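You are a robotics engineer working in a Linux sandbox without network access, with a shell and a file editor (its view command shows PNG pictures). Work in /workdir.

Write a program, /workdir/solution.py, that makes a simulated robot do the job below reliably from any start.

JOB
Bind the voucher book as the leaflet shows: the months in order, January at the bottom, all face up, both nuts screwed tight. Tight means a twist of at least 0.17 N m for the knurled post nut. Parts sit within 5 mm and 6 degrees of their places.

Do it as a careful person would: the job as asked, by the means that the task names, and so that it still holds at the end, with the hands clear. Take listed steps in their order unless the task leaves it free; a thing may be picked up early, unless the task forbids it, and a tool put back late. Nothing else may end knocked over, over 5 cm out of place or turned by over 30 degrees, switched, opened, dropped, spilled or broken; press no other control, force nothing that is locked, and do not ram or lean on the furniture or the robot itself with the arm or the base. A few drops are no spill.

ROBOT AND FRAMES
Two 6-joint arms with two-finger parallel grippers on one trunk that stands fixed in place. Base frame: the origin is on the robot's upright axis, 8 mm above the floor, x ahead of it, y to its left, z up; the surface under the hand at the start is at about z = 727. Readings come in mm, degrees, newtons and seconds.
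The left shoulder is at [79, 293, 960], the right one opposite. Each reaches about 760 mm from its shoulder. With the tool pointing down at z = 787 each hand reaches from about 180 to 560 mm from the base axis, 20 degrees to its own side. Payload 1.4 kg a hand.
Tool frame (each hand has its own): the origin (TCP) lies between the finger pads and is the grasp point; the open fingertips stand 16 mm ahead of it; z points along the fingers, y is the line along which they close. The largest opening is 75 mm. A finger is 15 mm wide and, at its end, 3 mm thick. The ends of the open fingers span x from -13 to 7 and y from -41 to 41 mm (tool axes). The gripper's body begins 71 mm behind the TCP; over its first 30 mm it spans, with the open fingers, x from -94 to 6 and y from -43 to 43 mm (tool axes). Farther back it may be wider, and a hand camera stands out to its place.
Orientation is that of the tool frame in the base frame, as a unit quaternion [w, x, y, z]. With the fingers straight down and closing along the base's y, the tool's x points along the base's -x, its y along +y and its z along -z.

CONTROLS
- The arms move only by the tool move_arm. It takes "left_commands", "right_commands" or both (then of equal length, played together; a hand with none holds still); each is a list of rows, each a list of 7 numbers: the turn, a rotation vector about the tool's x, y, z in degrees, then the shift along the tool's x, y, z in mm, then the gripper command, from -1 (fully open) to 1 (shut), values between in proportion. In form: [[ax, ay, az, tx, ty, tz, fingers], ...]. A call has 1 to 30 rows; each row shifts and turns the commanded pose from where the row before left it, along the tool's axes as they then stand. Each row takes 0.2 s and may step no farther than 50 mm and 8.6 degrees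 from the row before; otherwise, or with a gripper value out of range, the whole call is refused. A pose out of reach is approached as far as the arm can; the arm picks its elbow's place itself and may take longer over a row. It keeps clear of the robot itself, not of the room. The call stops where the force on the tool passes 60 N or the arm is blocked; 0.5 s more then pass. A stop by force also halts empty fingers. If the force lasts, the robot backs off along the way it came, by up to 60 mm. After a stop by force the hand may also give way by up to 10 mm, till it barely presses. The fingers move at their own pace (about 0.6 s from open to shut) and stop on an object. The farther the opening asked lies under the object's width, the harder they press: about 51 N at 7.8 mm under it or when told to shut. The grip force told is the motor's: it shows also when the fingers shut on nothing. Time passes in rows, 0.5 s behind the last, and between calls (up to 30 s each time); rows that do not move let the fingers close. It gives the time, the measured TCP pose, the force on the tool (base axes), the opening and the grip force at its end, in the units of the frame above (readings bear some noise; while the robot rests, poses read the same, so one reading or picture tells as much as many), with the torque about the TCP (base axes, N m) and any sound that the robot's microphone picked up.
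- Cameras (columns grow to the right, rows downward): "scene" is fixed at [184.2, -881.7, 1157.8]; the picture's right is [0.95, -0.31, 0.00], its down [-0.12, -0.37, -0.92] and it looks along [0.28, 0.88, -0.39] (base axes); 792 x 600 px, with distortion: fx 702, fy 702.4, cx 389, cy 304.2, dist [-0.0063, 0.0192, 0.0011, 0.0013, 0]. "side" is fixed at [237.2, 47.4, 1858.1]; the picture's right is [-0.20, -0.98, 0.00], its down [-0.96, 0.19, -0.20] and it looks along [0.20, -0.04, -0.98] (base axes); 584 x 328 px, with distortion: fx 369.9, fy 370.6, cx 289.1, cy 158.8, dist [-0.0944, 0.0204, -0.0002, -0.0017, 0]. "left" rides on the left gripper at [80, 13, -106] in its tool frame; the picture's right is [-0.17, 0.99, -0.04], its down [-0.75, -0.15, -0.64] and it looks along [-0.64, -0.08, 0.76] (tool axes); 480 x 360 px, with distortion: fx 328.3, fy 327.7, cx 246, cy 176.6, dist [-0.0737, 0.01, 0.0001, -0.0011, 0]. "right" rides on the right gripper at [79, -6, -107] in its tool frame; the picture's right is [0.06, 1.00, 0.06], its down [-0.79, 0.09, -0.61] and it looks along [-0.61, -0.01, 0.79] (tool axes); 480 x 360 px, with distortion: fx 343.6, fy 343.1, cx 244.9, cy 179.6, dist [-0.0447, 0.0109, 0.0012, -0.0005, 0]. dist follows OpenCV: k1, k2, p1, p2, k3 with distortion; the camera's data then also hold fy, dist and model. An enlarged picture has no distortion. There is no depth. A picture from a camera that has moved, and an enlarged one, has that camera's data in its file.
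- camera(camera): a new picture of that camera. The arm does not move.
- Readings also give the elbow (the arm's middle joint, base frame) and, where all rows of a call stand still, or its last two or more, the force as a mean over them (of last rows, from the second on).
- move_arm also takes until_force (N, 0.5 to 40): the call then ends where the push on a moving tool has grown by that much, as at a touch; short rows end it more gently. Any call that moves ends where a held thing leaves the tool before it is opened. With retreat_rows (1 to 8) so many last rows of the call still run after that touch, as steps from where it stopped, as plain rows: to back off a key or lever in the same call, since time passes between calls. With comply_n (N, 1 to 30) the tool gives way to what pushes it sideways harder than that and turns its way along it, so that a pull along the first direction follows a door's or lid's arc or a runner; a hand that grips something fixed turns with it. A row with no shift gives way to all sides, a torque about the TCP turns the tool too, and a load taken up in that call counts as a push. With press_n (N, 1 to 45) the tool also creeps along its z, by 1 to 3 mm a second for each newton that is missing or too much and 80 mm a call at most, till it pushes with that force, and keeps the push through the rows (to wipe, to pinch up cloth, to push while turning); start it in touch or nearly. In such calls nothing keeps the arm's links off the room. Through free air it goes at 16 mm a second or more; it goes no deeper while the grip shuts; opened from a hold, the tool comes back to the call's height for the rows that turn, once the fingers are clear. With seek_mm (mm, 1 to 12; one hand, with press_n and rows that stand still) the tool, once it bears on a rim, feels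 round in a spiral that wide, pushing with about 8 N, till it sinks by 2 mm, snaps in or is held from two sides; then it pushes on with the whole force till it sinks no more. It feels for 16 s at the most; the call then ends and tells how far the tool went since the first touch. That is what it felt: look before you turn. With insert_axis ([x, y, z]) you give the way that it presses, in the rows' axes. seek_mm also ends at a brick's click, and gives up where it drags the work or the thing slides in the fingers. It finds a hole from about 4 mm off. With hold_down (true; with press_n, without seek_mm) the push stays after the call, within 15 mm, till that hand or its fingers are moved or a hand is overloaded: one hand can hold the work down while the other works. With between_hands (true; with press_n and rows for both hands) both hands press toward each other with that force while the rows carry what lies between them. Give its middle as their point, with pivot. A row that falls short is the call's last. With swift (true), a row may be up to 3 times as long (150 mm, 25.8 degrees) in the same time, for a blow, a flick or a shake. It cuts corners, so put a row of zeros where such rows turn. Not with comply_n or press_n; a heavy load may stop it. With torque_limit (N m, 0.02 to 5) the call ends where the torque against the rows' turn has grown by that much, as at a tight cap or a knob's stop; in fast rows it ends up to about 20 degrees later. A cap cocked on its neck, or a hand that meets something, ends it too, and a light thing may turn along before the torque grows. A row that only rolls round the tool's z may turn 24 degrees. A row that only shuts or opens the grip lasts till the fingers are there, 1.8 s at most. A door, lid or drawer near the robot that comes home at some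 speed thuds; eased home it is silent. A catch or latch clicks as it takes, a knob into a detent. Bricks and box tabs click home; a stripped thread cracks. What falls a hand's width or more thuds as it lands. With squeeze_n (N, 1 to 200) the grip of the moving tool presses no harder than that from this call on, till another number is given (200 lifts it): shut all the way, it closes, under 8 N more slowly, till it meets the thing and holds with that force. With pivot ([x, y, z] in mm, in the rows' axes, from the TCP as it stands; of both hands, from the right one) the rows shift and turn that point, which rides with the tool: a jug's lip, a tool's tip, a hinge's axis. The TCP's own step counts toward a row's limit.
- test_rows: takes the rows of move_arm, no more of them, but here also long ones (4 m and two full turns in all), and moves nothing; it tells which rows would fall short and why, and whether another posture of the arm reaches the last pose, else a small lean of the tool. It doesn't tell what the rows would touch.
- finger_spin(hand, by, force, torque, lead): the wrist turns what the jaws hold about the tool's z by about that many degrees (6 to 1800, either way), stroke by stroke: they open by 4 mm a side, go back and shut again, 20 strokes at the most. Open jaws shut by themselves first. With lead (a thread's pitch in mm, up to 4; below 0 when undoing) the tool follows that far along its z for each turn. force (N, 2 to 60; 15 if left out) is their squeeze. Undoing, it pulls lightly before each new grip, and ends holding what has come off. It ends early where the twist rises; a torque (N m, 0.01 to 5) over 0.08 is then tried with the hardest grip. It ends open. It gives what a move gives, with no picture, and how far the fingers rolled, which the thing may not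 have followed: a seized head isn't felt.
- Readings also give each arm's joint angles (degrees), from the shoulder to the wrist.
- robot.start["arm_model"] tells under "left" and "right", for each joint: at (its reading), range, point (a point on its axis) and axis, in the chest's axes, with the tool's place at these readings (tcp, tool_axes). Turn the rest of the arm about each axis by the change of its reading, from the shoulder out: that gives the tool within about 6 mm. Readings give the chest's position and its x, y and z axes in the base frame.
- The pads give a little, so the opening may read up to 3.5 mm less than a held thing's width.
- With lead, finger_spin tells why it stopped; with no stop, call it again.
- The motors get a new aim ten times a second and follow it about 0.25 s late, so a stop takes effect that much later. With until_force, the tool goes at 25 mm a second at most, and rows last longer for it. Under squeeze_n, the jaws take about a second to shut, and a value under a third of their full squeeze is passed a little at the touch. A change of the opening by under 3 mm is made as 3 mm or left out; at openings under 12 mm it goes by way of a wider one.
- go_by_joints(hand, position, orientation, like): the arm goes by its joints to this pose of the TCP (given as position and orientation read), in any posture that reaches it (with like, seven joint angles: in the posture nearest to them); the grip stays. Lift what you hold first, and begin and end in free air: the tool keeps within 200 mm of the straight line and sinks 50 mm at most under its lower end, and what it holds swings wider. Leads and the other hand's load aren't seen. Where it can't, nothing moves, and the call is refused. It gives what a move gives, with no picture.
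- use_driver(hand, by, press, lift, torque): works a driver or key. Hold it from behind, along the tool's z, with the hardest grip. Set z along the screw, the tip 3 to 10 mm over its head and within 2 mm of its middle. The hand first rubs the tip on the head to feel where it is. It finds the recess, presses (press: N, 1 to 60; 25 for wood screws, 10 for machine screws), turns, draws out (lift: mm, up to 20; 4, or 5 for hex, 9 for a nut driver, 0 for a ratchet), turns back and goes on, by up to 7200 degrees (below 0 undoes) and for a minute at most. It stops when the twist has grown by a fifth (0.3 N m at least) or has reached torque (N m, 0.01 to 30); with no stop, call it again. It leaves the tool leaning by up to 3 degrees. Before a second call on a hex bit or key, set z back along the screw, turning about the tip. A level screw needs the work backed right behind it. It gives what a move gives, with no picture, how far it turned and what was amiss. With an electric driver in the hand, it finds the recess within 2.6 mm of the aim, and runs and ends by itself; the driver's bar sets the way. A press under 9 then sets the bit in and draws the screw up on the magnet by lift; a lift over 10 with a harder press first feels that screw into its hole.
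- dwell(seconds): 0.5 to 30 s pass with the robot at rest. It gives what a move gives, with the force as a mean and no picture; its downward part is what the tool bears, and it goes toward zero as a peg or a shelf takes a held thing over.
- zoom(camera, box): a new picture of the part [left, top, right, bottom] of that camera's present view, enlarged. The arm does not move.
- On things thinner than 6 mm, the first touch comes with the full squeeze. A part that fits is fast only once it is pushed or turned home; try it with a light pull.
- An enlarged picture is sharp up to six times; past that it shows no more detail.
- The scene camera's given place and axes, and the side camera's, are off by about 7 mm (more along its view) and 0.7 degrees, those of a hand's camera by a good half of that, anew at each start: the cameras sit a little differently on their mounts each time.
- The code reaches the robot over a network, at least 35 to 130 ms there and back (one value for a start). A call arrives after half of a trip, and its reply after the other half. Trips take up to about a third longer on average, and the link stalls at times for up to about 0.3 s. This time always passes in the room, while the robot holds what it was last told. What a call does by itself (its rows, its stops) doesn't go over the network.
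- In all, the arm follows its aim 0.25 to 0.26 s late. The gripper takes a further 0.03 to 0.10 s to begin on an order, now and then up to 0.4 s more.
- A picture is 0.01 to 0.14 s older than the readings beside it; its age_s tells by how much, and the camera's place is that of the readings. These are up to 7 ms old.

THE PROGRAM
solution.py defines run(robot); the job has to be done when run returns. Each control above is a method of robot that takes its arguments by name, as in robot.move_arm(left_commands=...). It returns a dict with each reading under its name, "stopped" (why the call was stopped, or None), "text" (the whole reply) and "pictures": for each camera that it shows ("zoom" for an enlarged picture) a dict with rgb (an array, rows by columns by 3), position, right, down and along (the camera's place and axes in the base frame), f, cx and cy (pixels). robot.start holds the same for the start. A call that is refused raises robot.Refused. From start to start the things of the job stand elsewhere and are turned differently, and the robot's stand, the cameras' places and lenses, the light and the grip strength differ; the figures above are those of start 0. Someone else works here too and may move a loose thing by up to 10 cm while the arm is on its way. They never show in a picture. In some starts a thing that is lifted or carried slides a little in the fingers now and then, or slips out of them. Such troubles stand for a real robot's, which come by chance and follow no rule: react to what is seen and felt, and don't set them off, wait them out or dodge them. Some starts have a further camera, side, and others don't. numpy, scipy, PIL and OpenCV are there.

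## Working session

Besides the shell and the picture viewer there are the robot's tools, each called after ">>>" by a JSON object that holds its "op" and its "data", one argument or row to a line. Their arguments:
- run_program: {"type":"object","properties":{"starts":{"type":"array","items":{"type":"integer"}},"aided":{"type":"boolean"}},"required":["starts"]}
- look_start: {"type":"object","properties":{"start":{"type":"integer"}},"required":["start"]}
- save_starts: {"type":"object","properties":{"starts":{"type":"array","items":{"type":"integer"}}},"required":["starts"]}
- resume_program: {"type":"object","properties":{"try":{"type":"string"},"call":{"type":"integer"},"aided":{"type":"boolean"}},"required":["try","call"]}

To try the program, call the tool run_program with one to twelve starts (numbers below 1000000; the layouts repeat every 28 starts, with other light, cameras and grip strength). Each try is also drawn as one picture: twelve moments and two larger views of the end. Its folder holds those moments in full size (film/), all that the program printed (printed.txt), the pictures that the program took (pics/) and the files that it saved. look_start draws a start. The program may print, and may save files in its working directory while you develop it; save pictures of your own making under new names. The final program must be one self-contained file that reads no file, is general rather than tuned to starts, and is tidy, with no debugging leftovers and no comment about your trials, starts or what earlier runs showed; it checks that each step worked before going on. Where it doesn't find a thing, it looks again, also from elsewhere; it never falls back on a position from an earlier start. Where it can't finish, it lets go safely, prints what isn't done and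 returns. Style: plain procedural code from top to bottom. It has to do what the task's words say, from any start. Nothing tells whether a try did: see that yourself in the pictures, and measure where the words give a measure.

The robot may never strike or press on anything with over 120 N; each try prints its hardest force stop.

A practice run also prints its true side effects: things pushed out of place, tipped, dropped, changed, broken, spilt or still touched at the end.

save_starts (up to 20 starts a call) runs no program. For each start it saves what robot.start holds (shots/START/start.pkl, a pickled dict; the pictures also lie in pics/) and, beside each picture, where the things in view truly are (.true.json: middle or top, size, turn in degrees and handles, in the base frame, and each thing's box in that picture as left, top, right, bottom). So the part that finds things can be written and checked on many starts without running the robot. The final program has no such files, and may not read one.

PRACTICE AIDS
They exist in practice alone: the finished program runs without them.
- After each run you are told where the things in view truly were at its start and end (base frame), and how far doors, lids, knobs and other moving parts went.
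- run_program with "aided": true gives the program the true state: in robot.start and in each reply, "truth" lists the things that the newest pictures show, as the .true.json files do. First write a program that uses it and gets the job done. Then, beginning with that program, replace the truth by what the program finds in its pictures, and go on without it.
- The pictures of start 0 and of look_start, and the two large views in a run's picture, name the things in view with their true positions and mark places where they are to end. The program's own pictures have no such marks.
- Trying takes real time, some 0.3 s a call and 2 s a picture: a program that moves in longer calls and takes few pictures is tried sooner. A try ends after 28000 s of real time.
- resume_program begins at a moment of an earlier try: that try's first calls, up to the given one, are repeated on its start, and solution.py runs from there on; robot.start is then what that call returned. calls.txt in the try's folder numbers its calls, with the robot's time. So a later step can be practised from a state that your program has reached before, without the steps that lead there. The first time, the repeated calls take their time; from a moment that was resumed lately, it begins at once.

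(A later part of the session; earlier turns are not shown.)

```bash
cd /workdir; cat src/c_vision.py src/d_survey.py
```

```text
# ---------------------------------------------------------------- pictures

def given_camera(picture):
    axes = np.array([picture["right"], picture["down"], picture["along"]]).T
    return frame(Rotation.from_matrix(axes).as_matrix(), picture["position"])


def pixels(picture, points):
    """Projects points that are given in the camera's frame."""
    depth = np.maximum(points[..., 2], 1.0)
    x, y = points[..., 0] / depth, points[..., 1] / depth
    k1, k2, p1, p2, k3 = picture.get("dist", np.zeros(5))
    rr = np.minimum(x * x + y * y, 2.0)
    gain = 1 + rr * (k1 + rr * (k2 + rr * k3)) + np.clip(2 * (p1 * y + p2 * x), -0.1, 0.1)
    return np.stack([picture["f"] * (x * gain + p2 * rr) + picture["cx"],
                     picture.get("fy", picture["f"]) * (y * gain + p1 * rr) + picture["cy"]], -1)


def project(picture, points):
    return pixels(picture, apply(inv(picture["camera"]), points))


def sample(image, places):
    flat = np.clip(places, -9, 9999).astype(np.float32).reshape(len(places), -1, 2)
    values = cv2.remap(image, flat, None, cv2.INTER_LINEAR, borderMode=cv2.BORDER_REPLICATE)
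    return values.reshape(places.shape[:-1] + image.shape[2:])


def free_view(picture, mount, gap):
    """1 where a hand's picture isn't covered by its own gripper."""
    hidden = np.zeros(picture["rgb"].shape[:2], np.uint8)
    finger = np.array([(7, 0, 16), (7, 2, 16), (-5, 0, 16), (7, 0, -62), (7, 19, -48), (7, 20, -62),
                       (-60, 0, -36), (-94, 20, -45)])
    solids = [(finger + (0, gap / 2, 0)) * (1, side, 1) for side in (-1, 1)]
    solids.append(list(itertools.product((6, -94), (-60, 60), (-64, -85))))
    for solid in solids:
        hull = cv2.convexHull(pixels(picture, apply(inv(mount), solid)).round().astype(np.int32))
        cv2.fillConvexPoly(hidden, hull, 1)
    hidden = cv2.dilate(hidden, np.ones((2 * round(picture["f"] / 110) + 1,) * 2, np.uint8))
    hidden[:3] = hidden[-3:] = hidden[:, :3] = hidden[:, -3:] = 1
    return (1 - hidden).astype(np.float32)


def register(w, picture):
    """Gives a hand's picture its calibrated camera pose and its mask."""
    arm = w[picture["hand"]]
    picture["tool"] = to_true(arm, picture["read"])
    picture["camera"] = picture["tool"] @ arm["mount"]
    picture["free"] = free_view(picture, arm["mount"], picture["gap"])
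    return picture


def snap(w, hand, box=None):
    if box is None:
        picture = dict(w["robot"].camera(camera=hand)["pictures"][hand])
    else:
        picture = dict(w["robot"].zoom(camera=hand, box=[int(edge) for edge in box])["pictures"]["zoom"])
    picture.update(hand=hand, gap=opening(w, hand), read=given_camera(picture) @ inv(w[hand]["given_mount"]),
                   tone=np.log(picture["rgb"].astype(np.float32) + 40) * 1.15)
    return register(w, picture)


def nearest(pictures, pose, count=4):
    """The pictures that show the surroundings of a pose best."""
    ring = apply(pose, [(x, y, 0) for x in (-45, 0, 45) for y in (-20, 20)])

    def worth(picture):
        return sample(picture["free"], project(picture, ring)).mean() / norm(picture["camera"][:3, 3] - pose[:3, 3]) ** 2

    return sorted(pictures, key=worth)[-count:]


def colours(pictures, pose, points):
    """The mean colour at points of a part over the pictures that show them, else NaN."""
    total, count = 0.0, 0.0
    for picture in pictures:
        places = project(picture, apply(pose, points))
        weight = (sample(picture["free"], places) > 0.99)[:, None] / norm(picture["camera"][:3, 3] - pose[:3, 3]) ** 4
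        total, count = total + weight * sample(picture["rgb"], places), count + weight
    return total / np.where(count > 0, count, np.nan)


def patch(pictures, pose, scale, xs, ys):
    """The colours seen over a rectangle of a part's top face."""
    points = [(x, y, 0) for x in np.linspace(*xs, 12) for y in np.linspace(*ys, 5)]
    values = colours(pictures, pose, np.array(points) * scale)
    values = values[~np.isnan(values[:, 0])]
    return values if len(values) >= 20 else None


# ---------------------------------------------------------------- finding parts by their outlines

def outline(kind, step=3.0):
    """Points on the edges of a top face, their outward normals, and the edge (0 to 3) or ring they lie on."""
    a, b = SIZE[kind][0] / 2, SIZE[kind][1] / 2
    sides, rings = ((1, 0), (-1, 0), (0, 1), (0, -1)), [(centre, BORE, -1) for centre in HOLES[kind]]
    if kind == "nut":
        sides, rings = (), [((0, 0), 3.2, -1), ((0, 0), 11.8, 1)]
    rows = []
    for group, (nx, ny) in enumerate(sides):
        half = (b if nx else a) - 2.5
        rows += [(nx * a + ny * t, ny * b + nx * t, 0, nx, ny, 0, group)
                 for t in np.linspace(-half, half, int(2 * half / step) + 2)]
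    for group, ((x, y), radius, sense) in enumerate(rings, 4):
        for t in np.linspace(0, 2 * np.pi, max(16, int(9 * radius / step)), endpoint=False):
            c, s = math.cos(t), math.sin(t)
            rows.append((x + radius * c, y + radius * s, 0, sense * c, sense * s, 0, group))
    rows = np.array(rows)
    return rows[:, :3], rows[:, 3:6], rows[:, 6].astype(int)


def edge_map(pictures, grid):
    """Edge directions (as doubled angles) that the pictures show on a level grid."""
    total, count = np.zeros(grid.shape[:2] + (2,), np.float32), np.full(grid.shape[:2], 1e-6, np.float32)
    for picture in pictures:
        coarse = grid[::4, ::4]
        places = project(picture, coarse).astype(np.float32)
        near = ((200 / norm(coarse - picture["camera"][:3, 3])) ** 4).astype(np.float32)
        rows, columns = np.indices(grid.shape[:2], np.float32) / 4
        places, near = (cv2.remap(m, columns, rows, cv2.INTER_LINEAR) for m in (places, near))
        weight = cv2.erode(sample(picture["free"], places), np.ones((5, 5))) * near
        if not weight.any():
            continue
        top = cv2.GaussianBlur(sample(picture["tone"], places), (0, 0), 0.8)
        gx, gy = cv2.Sobel(top, -1, 1, 0, scale=1 / 8), cv2.Sobel(top, -1, 0, 1, scale=1 / 8)
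        xx, yy, xy = (cv2.transform(m, np.ones((1, 3))) for m in (gx * gx, gy * gy, gx * gy))
        total += np.stack([xx - yy, 2 * xy], -1) * (weight / (xx + yy + 0.035 ** 2))[..., None]
        count += weight
    return cv2.GaussianBlur(total / count[..., None], (0, 0), 0.8)


def level_grid(centre, nx, ny, cell):
    xs, ys, zs = (np.float32(np.arange(-n, n + 1) * cell + middle) for n, middle in zip((nx, ny, 0), centre))
    return np.stack(np.broadcast_arrays(xs[None, :], ys[:, None], zs), -1)


def match(edges, points, normals, weights, half):
    """How well edge points, given in cells and at most half from their middle, match at each place of an edge map."""
    at = (points + half).round().astype(int)
    u, v, _ = normals.T
    template = np.zeros((2 * half + 1, 2 * half + 1, 2), np.float32)
    np.add.at(template, (at[:, 1], at[:, 0]), np.stack([u * u - v * v, 2 * u * v], -1) * weights[:, None])
    return cv2.matchTemplate(edges, template, cv2.TM_CCORR) / np.float32(weights.sum())


def find_tip(picture, guess, scale):
    """The middle of a post's flat tip within 8 mm of the guess and at its height, and the score of the match."""
    eye, cell, half = picture["camera"][:3, 3], 0.16, 90
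    away = bearing(guess - eye)
    rows = [(angle, 1.9, 0) for angle in range(0, 360, 10)] + [(angle, 2.9, 2) for angle in range(-90, 91, 6)]
    rows += [(angle, 2.85, depth) for angle in (-90, 90) for depth in range(3, 26)]
    normals = np.array([rot(z=away + angle)[:, 0] for angle, _, _ in rows])
    points = guess + scale * np.array([radius * n - depth * UP for n, (_, radius, depth) in zip(normals, rows)])
    points = eye + (points - eye) * ((guess[2] - eye[2]) / (points[:, 2:] - eye[2]))
    grid = level_grid(guess, half + 50, half + 50, cell)
    scores = match(edge_map([picture], grid), np.clip((points - guess) / cell, -half, half), normals,
                   np.ones(len(rows)), half)
    i, j = np.unravel_index(scores.argmax(), scores.shape)
    return grid[i + half, j + half], float(scores[i, j])


def search(pictures, kind, scale, centre, reach, yaws=None, most=3):
    """Level poses round centre at which the outline matches best, as (score, pose)."""
    cell = 1.0 if kind == "nut" else 2.0
    if yaws is None:
        yaws = [0] if kind == "nut" else range(-180, 0, 3)
    half = int(math.hypot(*SIZE[kind][:2]) * scale / 2 / cell) + 2
    nx, ny = half + (np.broadcast_to(reach, 2) / cell).astype(int)
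    grid = level_grid(centre, 2 * nx, 2 * ny, cell / 2)
    edges = np.concatenate([edge_map(pictures, grid[max(0, row - 16):row + 272])[min(row, 16):][:256:2, ::2]
                            for row in range(0, len(grid), 256)])
    points, normals, groups = outline(kind, cell / 2)
    weights = 1 / np.sqrt(np.bincount(groups)[groups])
    best = np.full((2 * (ny - half) + 1, 2 * (nx - half) + 1), -1, np.float32)
    best_yaw = np.zeros_like(best)
    for yaw in yaws:
        score = match(edges, points @ rot(z=yaw).T * scale / cell, normals @ rot(z=yaw).T, weights, half)
        best_yaw[score > best] = yaw
        best = np.maximum(best, score)
    found = []
    while len(found) < most and best.max() > 0.2:
        i, j = np.unravel_index(best.argmax(), best.shape)
        found.append((float(best[i, j]), frame(rot(z=best_yaw[i, j]), grid[2 * (i + half), 2 * (j + half)])))
        cv2.circle(best, (int(j), int(i)), int(max(SIZE[kind][1] * 0.7, 12) / cell), 0, -1)
    return found


def edge_offsets(picture, pose, kind, scale, span):
    """For each outline point: pixels to the nearest edge, their change with the pose, and weights."""
    points, normals, groups = outline(kind)
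    points = points * scale
    view = inv(picture["camera"]) @ pose
    at = pixels(picture, apply(view, points))
    seen = sample(picture["free"], at) > 0.99
    if seen.sum() < 8:
        return None

    def moved(step):
        return pixels(picture, apply(view, points + step)) - at

    along = moved(0.1 * np.cross(UP, normals))
    along /= norm(along)[:, None] + 1e-9
    across = np.stack([along[:, 1], -along[:, 0]], -1)
    per_mm = picture["f"] / max(view[2, 3], 30)
    width = 0.6 * span * max(per_mm, 1)
    steps = np.linspace(-2.5, 2.5, 41) * max(width, 1.2)
    taps = np.where(groups < 4, 1, 0.3)[:, None, None] * np.linspace(-per_mm, per_mm, 5)[:, None] * along[:, None]
    places = (at[:, None] + steps[:, None] * across[:, None])[:, :, None] + taps[:, None]
    profile = cv2.GaussianBlur(sample(picture["tone"], places).mean(2), (21, 1), 0.6 / (steps[1] - steps[0]))
    slope = norm(np.gradient(profile, steps, axis=1))
    inner = slope[:, 1:-1]
    peaks = (inner >= slope[:, :-2]) & (inner > slope[:, 2:])
    k = (peaks * inner / (inner + 0.15) * np.exp(-0.5 * (steps[1:-1] / (1.5 * width)) ** 2)).argmax(1)
    before, peak, after = (slope[np.arange(len(k)), k + n] for n in range(3))
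    offset = steps[k + 1] + (steps[1] - steps[0]) * np.clip((after - before) / (4 * peak - 2 * before - 2 * after + 1e-9), -1, 1)
    # A side face that is too narrow to resolve draws the edge toward its middle.
    wall = (moved(-UP * SIZE[kind][2] * scale) * across).sum(1) * (((inv(view)[:3, 3] - points) * normals).sum(1) > 0)
    narrow = np.abs(wall) < 2.5
    strength = seen * peaks[np.arange(len(k)), k] * peak ** 2 / (peak ** 2 + 0.03 ** 2)
    motions = [np.radians(np.cross(axis, points)) for axis in np.eye(3)] + list(np.eye(3))
    change = np.stack([(moved(0.01 * motion) * across).sum(1) * 100 for motion in motions], 1)
    return {"offset": offset - 0.4 * wall * narrow, "change": change, "strength": strength, "seen": seen,
            "weight": strength / np.where(narrow, 1 + wall ** 2, 1.5), "group": groups,
            "width": np.full(len(k), width), "near": np.full(len(k), max(0.8, 0.5 * per_mm))}


def fit(pictures, kind, scale, start, tip=1.0, rise=2.0):
    """Moves a pose onto the edges in the pictures; tip and rise say how far it may tilt and leave its height."""
    turns = {"nut": (0.05, 0.05, 0.05), "back": (0.02, 0.02, 20), "bar": (0.2, tip, 20)}.get(kind, (tip, tip, 20))
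    pose, hold = start, 1 / np.array([*turns, 30, 30, rise], float) ** 2
    loose = 1.0 if len(pictures) == 1 else 1.8
    for span in (4, 3, 2, 1.5 * loose, loose, loose):
        views = [view for view in (edge_offsets(p, pose, kind, scale, span) for p in pictures) if view]
        if not views:
            return {"pose": start, "score": 0.0, "seen": 0.0, "groups": np.zeros(6)}
        e = {key: np.concatenate([view[key] for view in views]) for key in views[0]}
        back = difference(pose, start)
        step = np.zeros(6)
        for _ in range(4):
            weight = e["weight"] / (1 + ((e["offset"] - e["change"] @ step) / (0.7 * e["width"])) ** 2) ** 2
            firmness = e["change"].T @ (e["change"] * weight[:, None])
            step = np.linalg.solve(firmness + np.diag(hold), e["change"].T @ (weight * e["offset"]) + hold * back)
        pose = pose @ frame(rot(*step[:3]), step[3:])
    good = e["strength"] * (np.abs(e["offset"] - e["change"] @ step) < loose * e["near"])
    return {"pose": pose, "firmness": firmness, "score": good.sum() / e["seen"].sum(),
            "seen": np.any([view["seen"] for view in views], 0).mean(),
            "groups": np.bincount(e["group"], good, 6) / np.maximum(np.bincount(e["group"], e["seen"], 6), 1)}


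def print_contrast(pictures, pose, scale):
    """How much darker the month's name is than the blank band between the holes."""
    name, blank = patch(pictures, pose, scale, (-54, -28), (-6, 8)), patch(pictures, pose, scale, (-32, 20), (14, 24))
    return 0.0 if name is None or blank is None else 1 - name.mean() / (blank.mean() + 1)


def month_costs(pictures, pose, scale):
    """How badly a bundle matches each month: the colour tells the quarter, the tab's place the month in it."""
    face = patch(pictures, pose, scale, (36, 58), (-6, 11))
    tabs = [patch(pictures, pose, scale, (65.5, 71), (y - 4, y + 4)) for y in (-18, 0, 18)]
    if face is None or any(tab is None for tab in tabs):
        return np.full(12, 3.0)
    face, tabs = np.log(np.median(face, 0) + 10), np.log(np.array([np.median(tab, 0) for tab in tabs]) + 10)
    to_chroma = np.array([[1, -0.5, -0.5], [0, 0.866, -0.866]])
    costs = []
    for hue, place in itertools.product(QUARTER_HUES, range(3)):
        bare = np.delete(tabs, place, 0)
        tab, unlike = to_chroma @ (tabs[place] - bare.mean(0)), norm(to_chroma @ (bare[0] - bare[1]))
        off_hue = abs(wrap(bearing(to_chroma @ (tabs[place] + face)) - hue))
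        costs.append(off_hue / 40 + min(2.0, (unlike + 0.05) / (norm(tab) + 0.01)))
    return np.array(costs)



# ---------------------------------------------------------------- finding parts by their print

def relief(picture, kind, scale, pose, margin=0):
    """The print beside a part's holes, freed of light and shade; 0 where the picture doesn't show it."""
    grid = level_grid((0, -8, 0), SIZE[kind][0] // 2 - 3 + margin, 16 + margin, 1)
    places = project(picture, apply(pose, grid * scale))
    seen = (sample(picture["free"], places) > 0.99).astype(np.float32)
    grey = sample(picture["tone"], places).mean(2) * seen
    fine, coarse = (cv2.GaussianBlur(grey, (0, 0), blur) / (cv2.GaussianBlur(seen, (0, 0), blur) + 1e-6) for blur in (0.9, 4))
    return (fine - coarse) * seen


def find_print(picture, kind, scale, face, guesses):
    """The pose, within 12 mm of one of the guesses, at which a picture shows this print best, and their correlation."""
    def misfit(pose, step):
        view = relief(picture, kind, scale, pose @ frame(rot(*step[:3]), step[3:]))
        first, second = (view * (face != 0)).ravel(), (face * (view != 0)).ravel()
        return first / (norm(first) + 1e-6) - second / (norm(second) + 1e-6)

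    starts, found = [], []
    for guess in guesses:
        _, score, _, (x, y) = cv2.minMaxLoc(cv2.matchTemplate(relief(picture, kind, scale, guess, 12), face, cv2.TM_CCORR_NORMED))
        starts.append((score, guess @ frame(None, ((x - 12) * scale, (y - 12) * scale, 0))))
    hold = np.array([1e-4, 1e-4, 1e-6, 1e-6, 1e-6, 1e-6])
    for score, start in sorted(starts, key=lambda rated: rated[0])[-4:]:
        pose = start
        for _ in range(10):
            now = misfit(pose, np.zeros(6))
            change = np.stack([misfit(pose, step) - misfit(pose, -step) for step in np.eye(6) / 2], 1)
            step = np.linalg.solve(change.T @ change + np.diag(hold), hold * difference(pose, start) - change.T @ now)
            pose = pose @ frame(rot(*step[:3]), step[3:])
        found.append(((score > 0.1) * (1 - norm(misfit(pose, np.zeros(6))) ** 2 / 2), pose))
    return max(found, key=lambda rated: rated[0])

# ---------------------------------------------------------------- calibration

def begin(robot):
    """The state of the job: the arms' calibration and aims, the table, and where the parts are."""
    w = {"robot": robot, "reply": robot.start, "table": robot.start["chest position"][2] - 225, "scale": 1.0,
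         "parts": {}, "prints": {}, "bound": [], "surveys": 0, "turns": 0, "mishap": "none"}
    for hand in HANDS:
        read = read_pose(robot.start, hand)
        mount = inv(read) @ given_camera(robot.start["pictures"][hand])
        x, y, _ = robot.start["arm_model"][hand]["point"][0]
        w[hand] = {"base": np.array([x, y, round(robot.start["chest position"][2])]), "aim": read,
                   "gap": FULL_OPENING, "given_mount": mount, "mount": mount, "flange": np.eye(4), "stand": np.eye(4),
                   "offset": np.zeros(6), "give": USUAL_GIVE, "usual_error": np.zeros(6), "load": None,
                   "lens": robot.start["pictures"][hand]}
    return w


def park_pose(w, hand):
    return tool_pose((280, SIDE[hand] * 410, w["table"] + 230), 180 + SIDE[hand] * 20)


def survey_poses(w, hand, nudge=0.0):
    """High poses, clear of the posts, from which a hand's camera covers its side of the table."""
    views = ((340, 450, 205, 95, 15, 0), (500, 450, 190, 95, 20, -15), (420, 330, 230, 150, -4, 0),
             (490, 400, 185, 200, -12, 0), (500, 250, 185, 175, -12, 0), (480, 120, 185, 155, -12, 0),
             (510, 130, 190, 85, 25, -22), (440, 30, 190, 75, 15, -16), (390, 30, 190, 150, -5, 0),
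             (420, -70, 195, 245, 38, 12), (450, 90, 190, 255, 20, 0), (590, 110, 200, 258, 25, 22),
             (290, 210, 205, 265, 25, 0), (430, 230, 180, 280, 30, 0), (610, 260, 195, 275, 20, 24),
             (580, 420, 195, 285, 15, 20), (400, 400, 215, 290, 15, 0))
    side = SIDE[hand]
    return [tool_pose((x - abs(nudge), side * (y + nudge), w["table"] + z), side * heading, pitch, side * lean)
            for x, y, z, heading, pitch, lean in views]


def find_mount(arm, pictures):
    """Corrects the camera's place on the hand from where it sees the open fingertips."""
    grey = np.mean([picture["rgb"].max(2) for picture in pictures], 0).astype(np.float32)
    mount, tips = arm["given_mount"], []
    ys, zs = np.meshgrid(np.arange(22, 56, 0.2), np.arange(-12, 36, 0.2))
    for side in (-1, 1):
        plane = np.stack([np.full_like(ys, 7), side * ys, zs], -1)
        view = sample(grey, pixels(pictures[0], apply(inv(mount), plane)))
        dark = view < (np.percentile(view, 3) + np.percentile(view, 60)) / 2
        _, labels, stats, _ = cv2.connectedComponentsWithStats(dark.astype(np.uint8))
        finger = labels == 1 + (stats[1:, cv2.CC_STAT_AREA] * (stats[1:, cv2.CC_STAT_TOP] == 0)).argmax()
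        end = zs[finger].max()
        tips.append(np.array([7, side * ys[finger & (zs > end - 2)].mean(), end]))
    stretch = (pictures[0]["gap"] + 3.3) / norm(tips[1] - tips[0])
    return frame(mount[:3, :3], (7, 0, 15.3) - stretch * (np.mean(tips, 0) - mount[:3, 3]))


def sighting(picture, scale, result):
    """A bundle's pose before a camera, at nominal size, and the weights with which it counts."""
    view = inv(picture["camera"]) @ result["pose"]
    view[:3, 3] /= scale
    doubt = np.linalg.inv(result["firmness"] + 1e-4 * np.eye(6)) + np.diag([0.3, 0.3, 0.15, 0.7, 0.7, 0.7]) ** 2
    return {"picture": picture, "view": view, "weights": np.linalg.cholesky(np.linalg.inv(doubt)).T}


def sightings_in(w, picture, scales, reach):
    """The bundles that one picture shows, with the camera's pose known only roughly."""
    eye, ray = picture["camera"][:3, 3], picture["camera"][:3, :3] @ (0, -0.15, 1)
    below = eye + ray * (resting(w, "bundle") - eye[2]) / ray[2]
    matches = [(score, scale, pose) for scale in scales
               for score, pose in search([picture], "bundle", scale, below, reach, range(0, 180, 5), 5)]
    found = []
    for _, scale, pose in sorted(matches, key=lambda match: -match[0])[:8]:
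        pose = max(pose, pose @ HALF_TURN, key=lambda turned: print_contrast([picture], turned, scale))
        result = fit([picture], "bundle", scale, pose, 6, 25)
        if 0.4 < result["score"] < 0.9:
            result = fit([picture], "bundle", scale, result["pose"], 6, 25)
        if result["score"] > 0.8 and result["seen"] > 0.6 and print_contrast([picture], result["pose"], scale) > 0.2:
            new = sighting(picture, scale, result)
            if all(norm(new["view"][:3, 3] - other["view"][:3, 3]) > 40 for other in found):
                found.append(new)
    return found


def calibrate(w, sightings):
    """Fits the arms' errors, the table's height and the parts' scale to bundles seen from many poses."""
    spots, owners = [], []
    for seen in sightings:
        pose = seen["picture"]["camera"] @ seen["view"]
        eye = seen["picture"]["camera"][:3, 3]
        ray = pose[:3, 3] - eye
        spot = np.r_[(eye + ray * (w["table"] + 8 - eye[2]) / ray[2])[:2], bearing(pose[:3, 0])]
        same = [k for k, other in enumerate(spots) if norm(other[:2] - spot[:2]) < 45 and abs(wrap(other[2] - spot[2])) < 12]
        owners.append(same[0] if same else len(spots))
        if not same:
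            spots.append(spot)
    per_arm = [1.0, 0.7, 0.7, 2.0, 2.0, 2.0] + [0.02, 0.02, 0.2, 0.3] + [0.6] * 3 + [0.8] * 3 + [0.4, 0.9]
    leeway = np.array(per_arm * 2 + [15, 0.08])
    first_table, cameras = w["table"], {}

    def adopt(x):
        for hand, part in zip(HANDS, (x[:18], x[18:36])):
            w[hand].update(offset=part[:6], give=USUAL_GIVE + np.r_[0, part[6:10], 0],
                           flange=frame(rot(*part[10:13]), part[13:16]),
                           stand=frame(rot(*part[16:]), w[hand]["base"]) @ frame(None, -w[hand]["base"]))
        w["table"], w["scale"] = first_table + x[36], 1 + x[37]

    def misfit(x):
        adopt(x)
        key = x[:36].tobytes()
        if key not in cameras:
            pictures = [seen["picture"] for seen in sightings]
            cameras[key] = np.array([to_true(w[p["hand"]], p["read"]) @ w[p["hand"]]["mount"] for p in pictures])
        views = np.array([seen["view"] for seen in sightings])
        views[:, :3, 3] *= w["scale"]
        places = np.array([inv(hinge("z", yaw, (px, py, resting(w, "bundle")))) for px, py, yaw in x[38:].reshape(-1, 3)])
        off = places[owners] @ cameras[key] @ views
        errors = np.c_[Rotation.from_matrix(off[:, :3, :3]).as_rotvec(degrees=True), off[:, :3, 3] / w["scale"]]
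        return np.r_[(np.array([seen["weights"] for seen in sightings]) @ errors[..., None]).ravel(), x[:38] / leeway]

    x = np.r_[np.zeros(38), np.ravel(spots)]
    for loss in ("soft_l1", "cauchy"):
        x = least_squares(misfit, x, loss=loss, f_scale=3, x_scale=np.r_[leeway, np.full(3 * len(spots), 5)], max_nfev=25).x
    adopt(x)
    for hand in HANDS:
        w[hand]["usual_error"] = joint_errors(w[hand], np.array([0, 30, 45, 60, 0, 0]))
    return misfit(x)


def adjust(w, pictures):
    """Calibrates both arms from the survey's pictures, coarsely first."""
    for hand in HANDS:
        w[hand]["mount"] = find_mount(w[hand], [picture for picture in pictures if picture["hand"] == hand])
    for factors, reach, steep in (((0.9, 0.965, 1.035, 1.11), 150, 0.85), ((0.97, 1.03), 170, 0.8), ((1,), 210, 0)):
        sightings = [seen for picture in pictures if -register(w, picture)["camera"][2, 2] > steep
                     for seen in sightings_in(w, picture, w["scale"] * np.array(factors), reach)]
        if len(sightings) < 6:
            return False
        r = calibrate(w, sightings)
        log(len(sightings), np.array([w["table"], w["scale"] * 100, np.median(abs(r)), np.percentile(abs(r), 95)]))
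    for picture in pictures:
        register(w, picture)
    return True
```

```bash
cd /workdir; cat src/e_parts.py src/f_room.py src/g_plan.py
```

```text
# ---------------------------------------------------------------- knowing where the parts are

def kind_of(name):
    return "bundle" if name in MONTHS else name.split()[-1]


def post_contrast(pictures, pose, scale):
    """How clearly two upright posts stand on a back at this pose."""
    contrasts = []
    for picture, post in itertools.product(pictures, POSTS):
        axis = apply(pose, [post * (1, 1, share) * scale for share in np.linspace(0.1, 0.95, 30)])
        aside = np.cross(UP, axis[0] - picture["camera"][:3, 3])
        places = [project(picture, axis + aside * offset / norm(aside)) for offset in (-6, 0, 6)]
        left, middle, right = (sample(picture["tone"], at) for at in places)
        ridge = np.minimum(norm(middle - left), norm(middle - right)) - norm(left - right)
        contrasts += list(np.clip(ridge, 0, 0.2)[sample(picture["free"], places[1]) > 0.99])
    return np.mean(contrasts) if len(contrasts) > 10 else 0.0


def likeness(pictures, kind, pose, scale):
    """Over 1 where the face at this pose is coloured like such a part, and the right way round."""
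    if kind == "bundle":
        return print_contrast(pictures, pose, scale) / 0.2
    areas = {"cover": (((-40, 40), (-22, -3)), ((-32, 32), (5, 25))), "bar": (((-30, 30), (-4, 4)),) * 2,
             "back": (((-65, 65), (-30, 0)), ((-30, 30), (0, 30))), "nut": (((5, 9), (-4, 4)), ((-1, 1), (-1, 1)))}
    patches = [patch(pictures, pose, scale, *area) for area in areas[kind]]
    if patches[0] is None or patches[1] is None:
        return 0.0
    first, second = (np.median(values, 0) + 5 for values in patches)
    if kind == "cover":
        return min(first[1] / second[1] / 2, second[0] / second[1] / 1.25 + first[1] / second[1] / 50)
    if kind == "back":
        return min(first[0] / first[1], second[0] / second[1]) / 1.3
    if kind == "nut":
        return min(first[0] / first[2] / 1.5, first[0] / second[0] / 1.1)
    return 1.5 * first.min() / first.max()


def candidates(w, pictures, kind, centre, reach, most, yaws=None):
    """Fits of a kind of part round centre whose edges and colours are right, best first."""
    found, scale = [], w["scale"]
    for match_score, pose in search(pictures, kind, scale, centre, reach, yaws, most):
        best = nearest(pictures, pose)
        if yaws is None and kind in ("bundle", "cover"):
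            pose = max(pose, pose @ HALF_TURN, key=lambda turned: likeness(best, kind, turned, scale))
        if yaws is None and kind == "back":
            pose = max(pose, pose @ HALF_TURN, key=lambda turned: post_contrast(best, turned, scale))
        result = fit(best, kind, scale, pose, 3 if kind in ("cover", "bar") else 1, 3)
        if 0.3 < result["score"] < 0.75 and kind not in ("nut", "back"):
            tilted = fit(best, kind, scale, fit(best, kind, scale, result["pose"], 8, 10)["pose"], 8, 10)
            result = tilted if tilted["score"] > result["score"] + 0.08 else result
        # Brass that mirrors a lamp loses its colour, so a clear outline is enough for a nut.
        alike = likeness(best, kind, result["pose"], scale) > 1 or kind == "nut" and match_score > 0.55
        if result["score"] > 0.55 and result["seen"] > 0.45 and alike:
            found.append(dict(result, merit=result["score"] + match_score, pictures=best))
    return sorted(found, key=lambda result: -result["merit"])


def covered(w, parts, point):
    """Whether a point lies over or under one of the parts."""
    return any((np.abs(apply(inv(pose), point)[:2]) < corners(kind_of(name), w["scale"])[0, :2]).all()
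               for name, pose in parts.items() if name != "rack")


def find_parts(w, pictures, names):
    """The poses of those of the named parts that the survey's pictures show."""
    parts, scale = {}, w["scale"]

    def anywhere(kind, most, lifts=(0,)):
        found = [result for lift in lifts
                 for result in candidates(w, pictures, kind, (520, 30, resting(w, kind) + lift), (350, 620), most)]
        return sorted((r for r in found if not covered(w, parts, r["pose"][:3, 3])), key=lambda r: -r["merit"])

    on_rack = (0, SIZE["rack"][2] * scale)
    for name, lifts in (("back", (0,)), ("cover", on_rack)):
        if name in names:
            parts.update(zip([name], (result["pose"] for result in anywhere(name, 6, lifts))))
    months, found = [name for name in MONTHS if name in names], anywhere("bundle", 18)
    if months and found:
        costs = np.array([month_costs(r["pictures"], r["pose"], scale) + 3 * (1.6 - r["merit"]) for r in found])
        costs = np.minimum(costs[:, [MONTHS.index(name) for name in months]], 3)
        log("month costs", costs[linear_sum_assignment(costs)], len(found))
        parts.update({months[j]: found[i]["pose"] for i, j in zip(*linear_sum_assignment(costs)) if costs[i, j] < 3})
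    if "bar" in names:
        parts.update(zip(["bar"], (result["pose"] for result in anywhere("bar", 20, on_rack))))
    parts.update(zip([name for name in NUTS if name in names], (result["pose"] for result in anywhere("nut", 8))))
    return parts


def rack_under(w, parts):
    """The pose of the rack, with y away from the robot, from the cover or the bar that lies on it; or None."""
    for name, offset in (("cover", 22), ("bar", -43)):
        if name in parts and parts[name][2, 3] > resting(w, name) + 6:
            pose = levelled(parts[name], resting(w, "rack"))
            return (pose if pose[0, 1] > 0 else pose @ HALF_TURN) @ frame(None, (0, offset * w["scale"], 0))
    return None


# ---------------------------------------------------------------- keeping clear

def stack_height(w):
    return sum(SIZE[kind_of(name)][2] for name in w["bound"] if name not in NUTS)


def blocks(w, name):
    """A part as boxes, each given by its lowest and its highest corner, at nominal size."""
    length, width, height = SIZE[kind_of(name)]
    a, b = length / 2, width / 2
    if name == "rack":
        return [((-a, -b, -height), (RAIL_WIDTH - a, b, 0)), ((a - RAIL_WIDTH, -b, -height), (a, b, 0)),
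                ((-a, -6, -height), (a, 6, -4))]
    spans = [((-a, -b, -height), (a, b, 0))]
    if name in MONTHS:
        y = 18 * (MONTHS.index(name) % 3 - 1)
        spans.append(((a, y - 8, -height), (a + 12, y + 8, 0)))
    if name == "back":
        half = 13 if "bar" in w["bound"] else 7
        spans += [((x - half, y - half, 0), (x + half, y + half, z + half)) for x, y, z in POSTS]
        spans.append(((-66, -29, -height), (75, 29, stack_height(w) - 4)))
    return spans


def room(w, *without):
    """The boxes of the trunk and all other parts: the matrices that lead into them, their half sizes and their owners."""
    boxes = [(inv(pose @ frame(None, np.add(low, high) * w["scale"] / 2)), np.subtract(high, low) * w["scale"] / 2, name)
             for name, pose in w["parts"].items() if name not in without for low, high in blocks(w, name)]
    return [np.array(column) for column in zip((np.eye(4), TRUNK, "trunk"), *boxes)]


def distances(boxes, pose, balls):
    """From each box to the nearest of some balls (x, y, z, radius) that ride on a pose."""
    into, halves, _ = boxes
    beyond = np.abs(apply(pose, balls[:, :3]) @ into[:, :3, :3].transpose(0, 2, 1) + into[:, None, :3, 3]) - halves[:, None]
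    return (norm(np.maximum(beyond, 0)) + np.minimum(beyond.max(2), 0) - balls[:, 3]).min(1)


def neighbours(w, name, reach):
    """The loose parts round a part, nearest first."""
    pose, boxes = w["parts"][name], room(w, name)
    owners = dict.fromkeys(boxes[2][distances(boxes, pose, part_balls(w, name)).argsort()].tolist())
    return [other for other in owners
            if other in ORDER and other not in w["bound"] and norm((w["parts"][other] - pose)[:3, 3]) < reach]


@functools.lru_cache(None)
def hand_balls(gap):
    balls = [(x, y, -75, 14) for x in (-80, -56, -32, -8) for y in (-36, -12, 12, 36)]
    balls += [(-44, 0, z, radius) for z, radius in ((-105, 36), (-135, 36), (-170, 48))]
    balls += [(x, 0, -115, 12) for x in range(0, 80, 12)] + [(92, y, -116, 19) for y in (-8, 8)]
    for z, side in itertools.product((14.5, 11, 7, 2, -4, -11, -19, -28, -38, -52), (-1, 1)):
        radius = np.interp(z, (-48, -14, 16), (19, 5, 3)) / 2
        rear = np.interp(z, (-45, -32, -5, 16), (-94, -61, -25, -4.5)) + 1.4 * radius
        balls += [(x, side * (gap / 2 + radius), z, radius)
                  for x in np.linspace(rear, 7 - radius, 2 + int(-rear / (4 + radius)))]
    return np.array(balls)


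def part_balls(w, name):
    length, width, height = SIZE[kind_of(name)]
    xs = np.linspace(-length / 2, length / 2 + 12 * (name in MONTHS), 2 + length // 10)
    ys = np.linspace(-width / 2, width / 2, 2 + width // 10)
    return np.array([(x, y, 2 - height, 0) for x in xs for y in ys]) * w["scale"]


def clearance(w, hand, boxes, pose, gap):
    """How far a hand at this pose, and what it holds, is from the boxes and the table."""
    bodies = [(pose, hand_balls(round(gap)))]
    if w[hand]["load"]:
        bodies.append((pose @ w[hand]["held"], part_balls(w, w[hand]["load"])))
    return min(min(distances(boxes, at, balls).min(), (apply(at, balls[:, :3])[:, 2] - balls[:, 3]).min() - w["table"])
               for at, balls in bodies)


def raised(arm, pose, z):
    """The pose lifted to a height, and drawn in or out as far as the reach demands."""
    inward = (arm["base"] - pose[:3, 3]) * (1, 1, 0)
    options = [shifted(pose, UP * max(0, z - pose[2, 3]) + inward * step / norm(inward))
               for step in (0, 10, 20, -20, 35, -40, 50, 70, -70)]
    return max(options, key=lambda option: min(2, slack(arm, option)))


def travel(w, hand, goal, gap=None):
    """Goes to a pose in free air by the lowest way that keeps clear."""
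    arm, start, boxes = w[hand], aimed(w, hand), room(w, w[hand]["load"])
    gaps = (opening(w, hand), opening(w, hand) if gap is None else gap)
    needed = min(12, clearance(w, hand, boxes, start, gaps[0]) - 1, clearance(w, hand, boxes, goal, gaps[1]) - 1)
    ways = []
    for height in (0, 70, 120, 175, 230):
        stops = [start, raised(arm, start, w["table"] + height), raised(arm, goal, w["table"] + height), goal]
        way = [pose for a, b in zip(stops, stops[1:]) if not np.allclose(a, b) for pose in swing(arm, a, b, 20)]
        ways.append((min(clearance(w, hand, boxes, pose, gaps[1]) for pose in way + [goal]), way))
        if ways[-1][0] >= needed:
            break
    follow(w, hand, max(ways, key=lambda rated: rated[0])[1][:-1] + [goal], gap)
    trim(w, hand)


def use(w, hand):
    """Parks the other arm."""
    other = OTHER[hand]
    if norm(aimed(w, other)[:3, 3] - park_pose(w, other)[:3, 3]) > 30:
        travel(w, other, park_pose(w, other))


# ---------------------------------------------------------------- planning

def grasp(w, kind, heading, pitch, along=0.0, lean=0.0):
    """The tool's pose on a part, with the fingertips as low as its underside."""
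    pose = tool_pose((0, 0, 0), heading, 0, lean) @ frame(rot(y=pitch))
    pinch = apply(pose, (0, 0, 12))
    lowest = apply(pose, [(x, y * SIZE[kind][1], 16) for x in (-4.5, 7) for y in (-0.5, 0.5)])[:, 2].min()
    return shifted(pose, rot(z=heading) @ (along * w["scale"], 0, 0) - (*pinch[:2], lowest + SIZE[kind][2] * w["scale"]))


def binding_grasps(w, kind):
    """The grasps by which a part is put on the posts, with the camera looking down on it."""
    if kind == "nut":
        return [grasp(w, kind, heading, 0) @ frame(None, (0, 0, -2)) for heading in range(0, 360, 15)]
    return [grasp(w, kind, heading, 25, -10) for heading in ((0, 180) if kind == "bar" else (0,))]


def carrying_grasps(w, kind):
    """The grasps by which a part may be moved on the table, surest first."""
    if kind == "back":
        height = max(85, stack_height(w) + 18) * w["scale"]
        return [tool_pose((x * w["scale"], y * w["scale"], height), heading, pitch)
                for pitch in (-30, -45, -10) for heading in (-100, -80, -125, -55, 90) for x, y, _ in POSTS]
    if kind == "nut":
        return [grasp(w, kind, heading, pitch) for pitch in (0, -20, 25, -40) for heading in range(0, 360, 30)]
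    ways = [(0, 0, 0), (15, 0, 0), (-15, 0, 0), (25, 0, 0), (-28, 0, 0), (0, -22, 0), (0, 22, 0), (-28, 15, 0),
            (-41, 15, 0), (-43, 30, 0)]
    if kind == "bar":
        ways += [(pitch, along, side * 10) for pitch, along in ((0, 0), (-28, 0), (-40, 20)) for side in (-1, 1)]
    return [grasp(w, kind, heading, *way) for way in ways for heading in (0, 180)]


def dragging_grasps(w, kind):
    """The grasps at the very end of a part, by which it may be drawn along the table."""
    ways = [] if kind in ("nut", "back") else [(-35, 16), (-41, 10), (-45, 6), (-48, 5)]
    return [grasp(w, kind, heading, pitch, SIZE[kind][0] / 2 - inset) for pitch, inset in ways for heading in (0, 180)]


def spread(w, kind):
    """How wide the fingers open round a part."""
    return 36 if kind == "back" else round(min(FULL_OPENING, SIZE[kind][1] * w["scale"] + 15))


def in_reach(arm, tool):
    return min(slack(arm, tool), slack(arm, shifted(tool, LIFT * UP)))


def can_grip(w, hand, name, tool, boxes, margin=0):
    return (in_reach(w[hand], tool) > 3 + margin
            and distances(boxes, tool, hand_balls(spread(w, kind_of(name)))).min() > 1 + 0.7 * margin)


def suits_binding(w, book, margin=0):
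    """Whether the binding hand can thread parts and turn nuts on a back at this pose."""
    arm, top, grip = w[BINDER], shifted(book, POSTS[0, 2] * w["scale"] * UP), binding_grasps(w, "bundle")[0]
    tools = [top @ frame(rot(z=turn), step) @ grip for turn, step in ((0, (0, 0, -50)), (0, (0, 0, 30)), (-15, (35, 0, 20)), (0, (0, -55, 20)))]
    tools += [nut_pose(w, tip + height * UP, turn) for tip in apply(book, POSTS * w["scale"])
              for height, turn in ((50, STROKE / 2), (20, 0), (20, -STROKE / 2))]
    return all(slack(arm, tool) > 2 + margin for tool in tools)


def nut_pose(w, position, turn=0.0):
    return tool_pose(position, bearing(w[BINDER]["base"] - position) + turn)


def free_spot(w, name, rating, suits):
    """The pose on the table with the lowest rating that suits and leaves room round the part, or None."""
    boxes, balls, z = room(w, name), part_balls(w, name), resting(w, kind_of(name))
    spots = [hinge("z", yaw, (x, y, z)) for y in range(-360, 390, 30) for x in range(280 + abs(y) // 5, 600, 25)
             for yaw in range(-180, 180, 15)]
    return next((spot for spot in sorted(spots, key=rating) if suits(spot) and distances(boxes, spot, balls).min() > 14), None)


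def plan_carry(w, hand, name, rating, suits):
    """A grasp and a free spot for moving a part with this hand, or None."""
    pose, boxes = w["parts"][name], room(w, name)
    grips = [grip for grip in carrying_grasps(w, kind_of(name)) if can_grip(w, hand, name, pose @ grip, boxes)]
    for grip in grips[:6]:
        spot = free_spot(w, name, rating, lambda spot: can_grip(w, hand, name, spot @ grip, boxes, 5) and suits(spot))
        if spot is not None:
            return grip, spot
    return None


def plan_handover(w, hand, name, grips):
    """A move after which the binding hand can take the part by one of these grasps."""
    pose, boxes = w["parts"][name], room(w, name)

    def effort(spot):
        from_book = norm(spot[:3, 3] - w["parts"]["back"][:3, 3])
        return norm(spot[:3, 3] - pose[:3, 3]) + abs(rotvec(inv(pose) @ spot)[2]) - min(from_book, 180)

    return plan_carry(w, hand, name, effort,
                      lambda spot: any(can_grip(w, BINDER, name, spot @ grip, boxes, 10) for grip in grips))


def plan_book(w, hand):
    """A move that brings the back well within the binding hand's reach and away from the other parts."""
    boxes, balls = room(w, "back"), part_balls(w, "back")

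    def hindrance(spot):
        if not -135 < bearing(spot[:3, 0]) < -45 or spot[1, 3] < 0:
            return 1000
        return spot[0, 3] + 0.9 * abs(spot[1, 3] - 240) - 2 * min(40, distances(boxes, spot, balls).min())

    return plan_carry(w, hand, "back", hindrance, lambda spot: suits_binding(w, spot, 8))


def plan_aside(w, hand, name, other):
    """A move that takes a part out of the way of another one."""
    pose, keep_off = w["parts"][name], np.array([w["parts"][other][:2, 3], w["parts"]["back"][:2, 3], (430, -40)])

    def effort(spot):
        crowding = np.maximum(0, 220 - norm(keep_off - spot[:2, 3])).sum()
        return norm(spot[:3, 3] - pose[:3, 3]) + abs(rotvec(inv(pose) @ spot)[2]) + 3 * crowding

    return plan_carry(w, hand, name, effort, lambda spot: norm(spot[:2, 3] - keep_off[0]) > 240)


def plan_drag(w, hand, name):
    """A grasp and a spot for drawing a far part nearer; or None."""
    pose, boxes, balls = w["parts"][name], room(w, name), part_balls(w, name)
    inward, tightest = w[hand]["base"] - pose[:3, 3], min(4, distances(boxes, pose, balls).min() - 0.5)
    grips = [grip for grip in dragging_grasps(w, kind_of(name)) if can_grip(w, hand, name, pose @ grip, boxes)]
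    if not grips or on_rack(w, name):
        return None

    def free(spot):
        return distances(boxes, spot, balls).min() > tightest and can_grip(w, hand, name, spot @ grips[0], boxes)

    ways = [[shifted(pose, length * rot(z=bearing(inward) + slant)[:, 0]) for length in range(10, int(norm(inward[:2])) - 610, 10)]
            for slant in (0, -20, 20)]
    way = max((list(itertools.takewhile(free, way)) for way in ways), key=len)
    return (grips[0], way[-1]) if len(way) >= 3 else None


def blade(w, hand, point, normal, depth, lean, roll):
    """The pose at which the shut fingers, leaning outward, touch an upright face at a point of its foot.

    With a roll, it is their front corner that reaches the point.
    """
    side = 1 if lean > 0 else -1
    pose = tool_pose(point, bearing(point - w[hand]["base"]) - 90 * side, 0, lean)
    if roll:
        return pose @ hinge("z", side * roll) @ frame(None, (-6.5, -2.5 * side, -15.5))
    pose, balls = pose @ frame(None, (0, -3 * side, -16)), hand_balls(0)
    centres = apply(pose, balls[:, :3]) - point
    low = centres[:, 2] - balls[:, 3] < depth
    return shifted(pose, -normal * (centres[low] @ normal - balls[low, 3]).min())


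def on_rack(w, name):
    pose, rack = w["parts"][name], w["parts"].get("rack")
    return (rack is not None and name in ("cover", "bar") and pose[2, 3] > resting(w, name) + 4 - tilt(pose)
            and abs(apply(inv(rack), pose[:3, 3])[1]) < 60 * w["scale"] and norm(pose[:3, 3] - rack[:3, 3]) < 100)


def pushes(w, hand, name):
    """Ways to push a part: the touch's point and normal in its frame, the fingers' roll, and the poses that it runs through."""
    kind, scale = kind_of(name), w["scale"]
    a, b, height = np.array(SIZE[kind]) * scale / (2, 2, 1)
    pose = levelled(w["parts"][name], w["parts"][name][2, 3])
    if on_rack(w, name):
        rack = w["parts"]["rack"]
        far = np.sign(pose[:3, 1] @ rack[:3, 1])
        x = np.clip(apply(inv(pose), rack[:3, 3])[0], -8, 8)
        yield (np.array([x, far * b, 1 - 0.9 * height]), np.array([0, far, 0]), 0,
               [shifted(pose, -rack[:3, 1] * step) for step in range(0, 150, 10)])
        return

    def slide(point, force):
        spin = np.cross(point, force)[2] / (0.65 * math.hypot(a, b)) ** 2
        share = 10 / norm(force + np.cross(spin * UP, point))
        return hinge("z", math.degrees(spin * share), force * share)

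    touches = [((x * a, side * b), (0, side)) for side in (-1, 1) for x in (0, -0.2, 0.2, -0.45, 0.45, -0.8, 0.8)]
    touches += [((side * a, y * b), (side, 0)) for side in (-1, 1) for y in ((0,) if b < 20 else (-0.6, 0, 0.6))
                if side < 0 or name not in MONTHS or abs(y * b / 18 - (MONTHS.index(name) % 3 - 1)) > 0.5]
    for (point, normal), slant in itertools.product(touches, (0, -20, 20)):
        point, normal = np.r_[point, -height], np.r_[normal, 0]
        step = slide(point, rot(z=slant) @ -normal)
        yield point, normal, 0, list(itertools.accumulate([pose] + [step] * (9 if normal[0] else 11), np.matmul))
    for point in hole_points(w, kind, 0.25):
        inward = (w[hand]["base"] - apply(pose, point)) * (1, 1, 0) @ pose[:3, :3]
        if norm(inward) > 660 and kind != "nut":
            step = slide(point, inward / norm(inward))
            yield point, -inward / norm(inward), 33, [pose, pose @ step, pose @ step @ step]


def plan_push(w, hand, name, bold):
    """A push that brings a part nearer or frees it, or None.

    It is given by the tool's way, the part's pose after it, and how far below that way the soft arm is to aim.
    A bold push may nudge other parts.
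    """
    kind, boxes, balls, arm = kind_of(name), room(w, name), part_balls(w, name), w[hand]
    grips, racked = carrying_grasps(w, kind), on_rack(w, name)
    others = room(w, name, "rack") if racked else boxes
    far_grips = [grasp(w, kind, heading, *way) for heading in (0, 180) for way in ((0, 0), (-41, 15))]

    def settled(pose):
        rests = racked and apply(inv(w["parts"]["rack"]), pose[:3, 3])[1] > -43 * w["scale"]
        return levelled(pose, resting(w, kind) + rests * SIZE["rack"][2] * w["scale"])

    def trouble(pose):
        beyond = 18 - max(slack(w[h], shifted(pose @ grip, LIFT * UP)) for h in HANDS for grip in far_grips)
        remote = min(norm((apply(pose, hole_points(w, kind)) - w[h]["base"])[:, :2]).min() for h in HANDS) - 640
        return max(0, beyond) + 2 * max(0, remote) + max(0, 14 - distances(others, pose, balls).min())

    start = settled(w["parts"][name])
    tightest, now, options = min(3, distances(others, start, balls).min() - 0.5), trouble(start), []
    for point, normal, roll, poses in pushes(w, hand, name):
        touches = 0
        for count, pose in enumerate(map(settled, poses[1:]), 2):
            touches += distances(others, pose, balls).min() < tightest
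            if touches > 3 * bold or pose[0, 3] < 280:
                break
            fallen = pose[2, 3] < start[2, 3] - 1
            if count > 2 and not (fallen and distances(boxes, pose, balls).min() < 0):
                cost = trouble(pose) + count / 2 + 3 * touches + 50 * (fallen and kind == "bar") + roll / 3
                options.append((cost, point, normal, roll, poses[:count], pose))
    plans = []
    for cost, point, normal, roll, poses, end in sorted(options, key=lambda option: option[0]):
        if len(plans) >= 12 or cost > now + 40:
            break
        path = [(apply(pose, point), pose[:3, :3] @ normal) for pose in [poses[0] @ frame(None, (0 if roll else 7) * normal)] + poses]
        # The fingers' sloping rear edge rides up on a part, unless they stand steeply.
        sideways = math.sin(math.radians(bearing(path[0][1]) - bearing(path[0][0] - arm["base"])))
        leans = [15, 25, 35, 42, 48, 52, 55, 58, 60, -15, -25] + [-35, -42, -48, -52, -55] * (abs(sideways) < 0.45)
        for lean in math.copysign(1, sideways) * np.array(leans):
            if in_reach(arm, blade(w, hand, *path[0], -point[2], lean, roll)) < 0:
                continue
            way = [blade(w, hand, *touch, -point[2], lean, roll) for touch in path]
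            if (all(slack(arm, tool) > 0 for tool in way)
                    and all(distances(others, tool, hand_balls(0)).min() > 1 for tool in way[:2 if bold else None])):
                grippable = any(can_grip(w, h, name, end @ grip, boxes, 6) for h in HANDS for grip in grips)
                plans.append((cost - 45 * grippable, way, end, 14 if roll else 2))
                break
    best = min(plans, key=lambda plan: plan[0], default=None)
    return best[1:] if best and best[0] < now - 4 else None


def steps(w, name, hands):
    """What could be done next toward binding a part, best first: the deed, the hand, the part and the plan, or None."""
    kind, pose, boxes = kind_of(name), w["parts"][name], room(w, name)
    if name == "back":
        yield from (("carry", hand, name, plan_book(w, hand)) for hand in sorted(hands, key=lambda hand: hand != BINDER))
    else:
        grips = [grip for grip in binding_grasps(w, kind) if can_grip(w, BINDER, name, pose @ grip, boxes)]
        if grips and BINDER in hands:
            yield "bind", BINDER, name, [min(grips, key=lambda grip: abs(joints(w[BINDER], pose @ grip)[0][5]))]
        for grips in (binding_grasps(w, kind), [grasp(w, kind, 0, pitch) for pitch in (0, -28)]):
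            yield from (("carry", hand, name, plan_handover(w, hand, name, grips)) for hand in hands)
        yield from (("drag", hand, name, plan_drag(w, hand, name)) for hand in hands)
        yield from (("push", hand, name, plan_push(w, hand, name, bold)) for bold in (False, True) for hand in hands)
    for other in neighbours(w, name, 220):
        yield from (("carry", hand, other, plan_aside(w, hand, other, name)) for hand in hands)
    for other in neighbours(w, name, 150):
        yield from (("push", hand, other, plan_push(w, hand, other, False)) for hand in hands)
    yield "look", hands[0], name, [pose]


def next_step(w, name, hands):
    return next(step for step in steps(w, name, hands) if step[-1])
```

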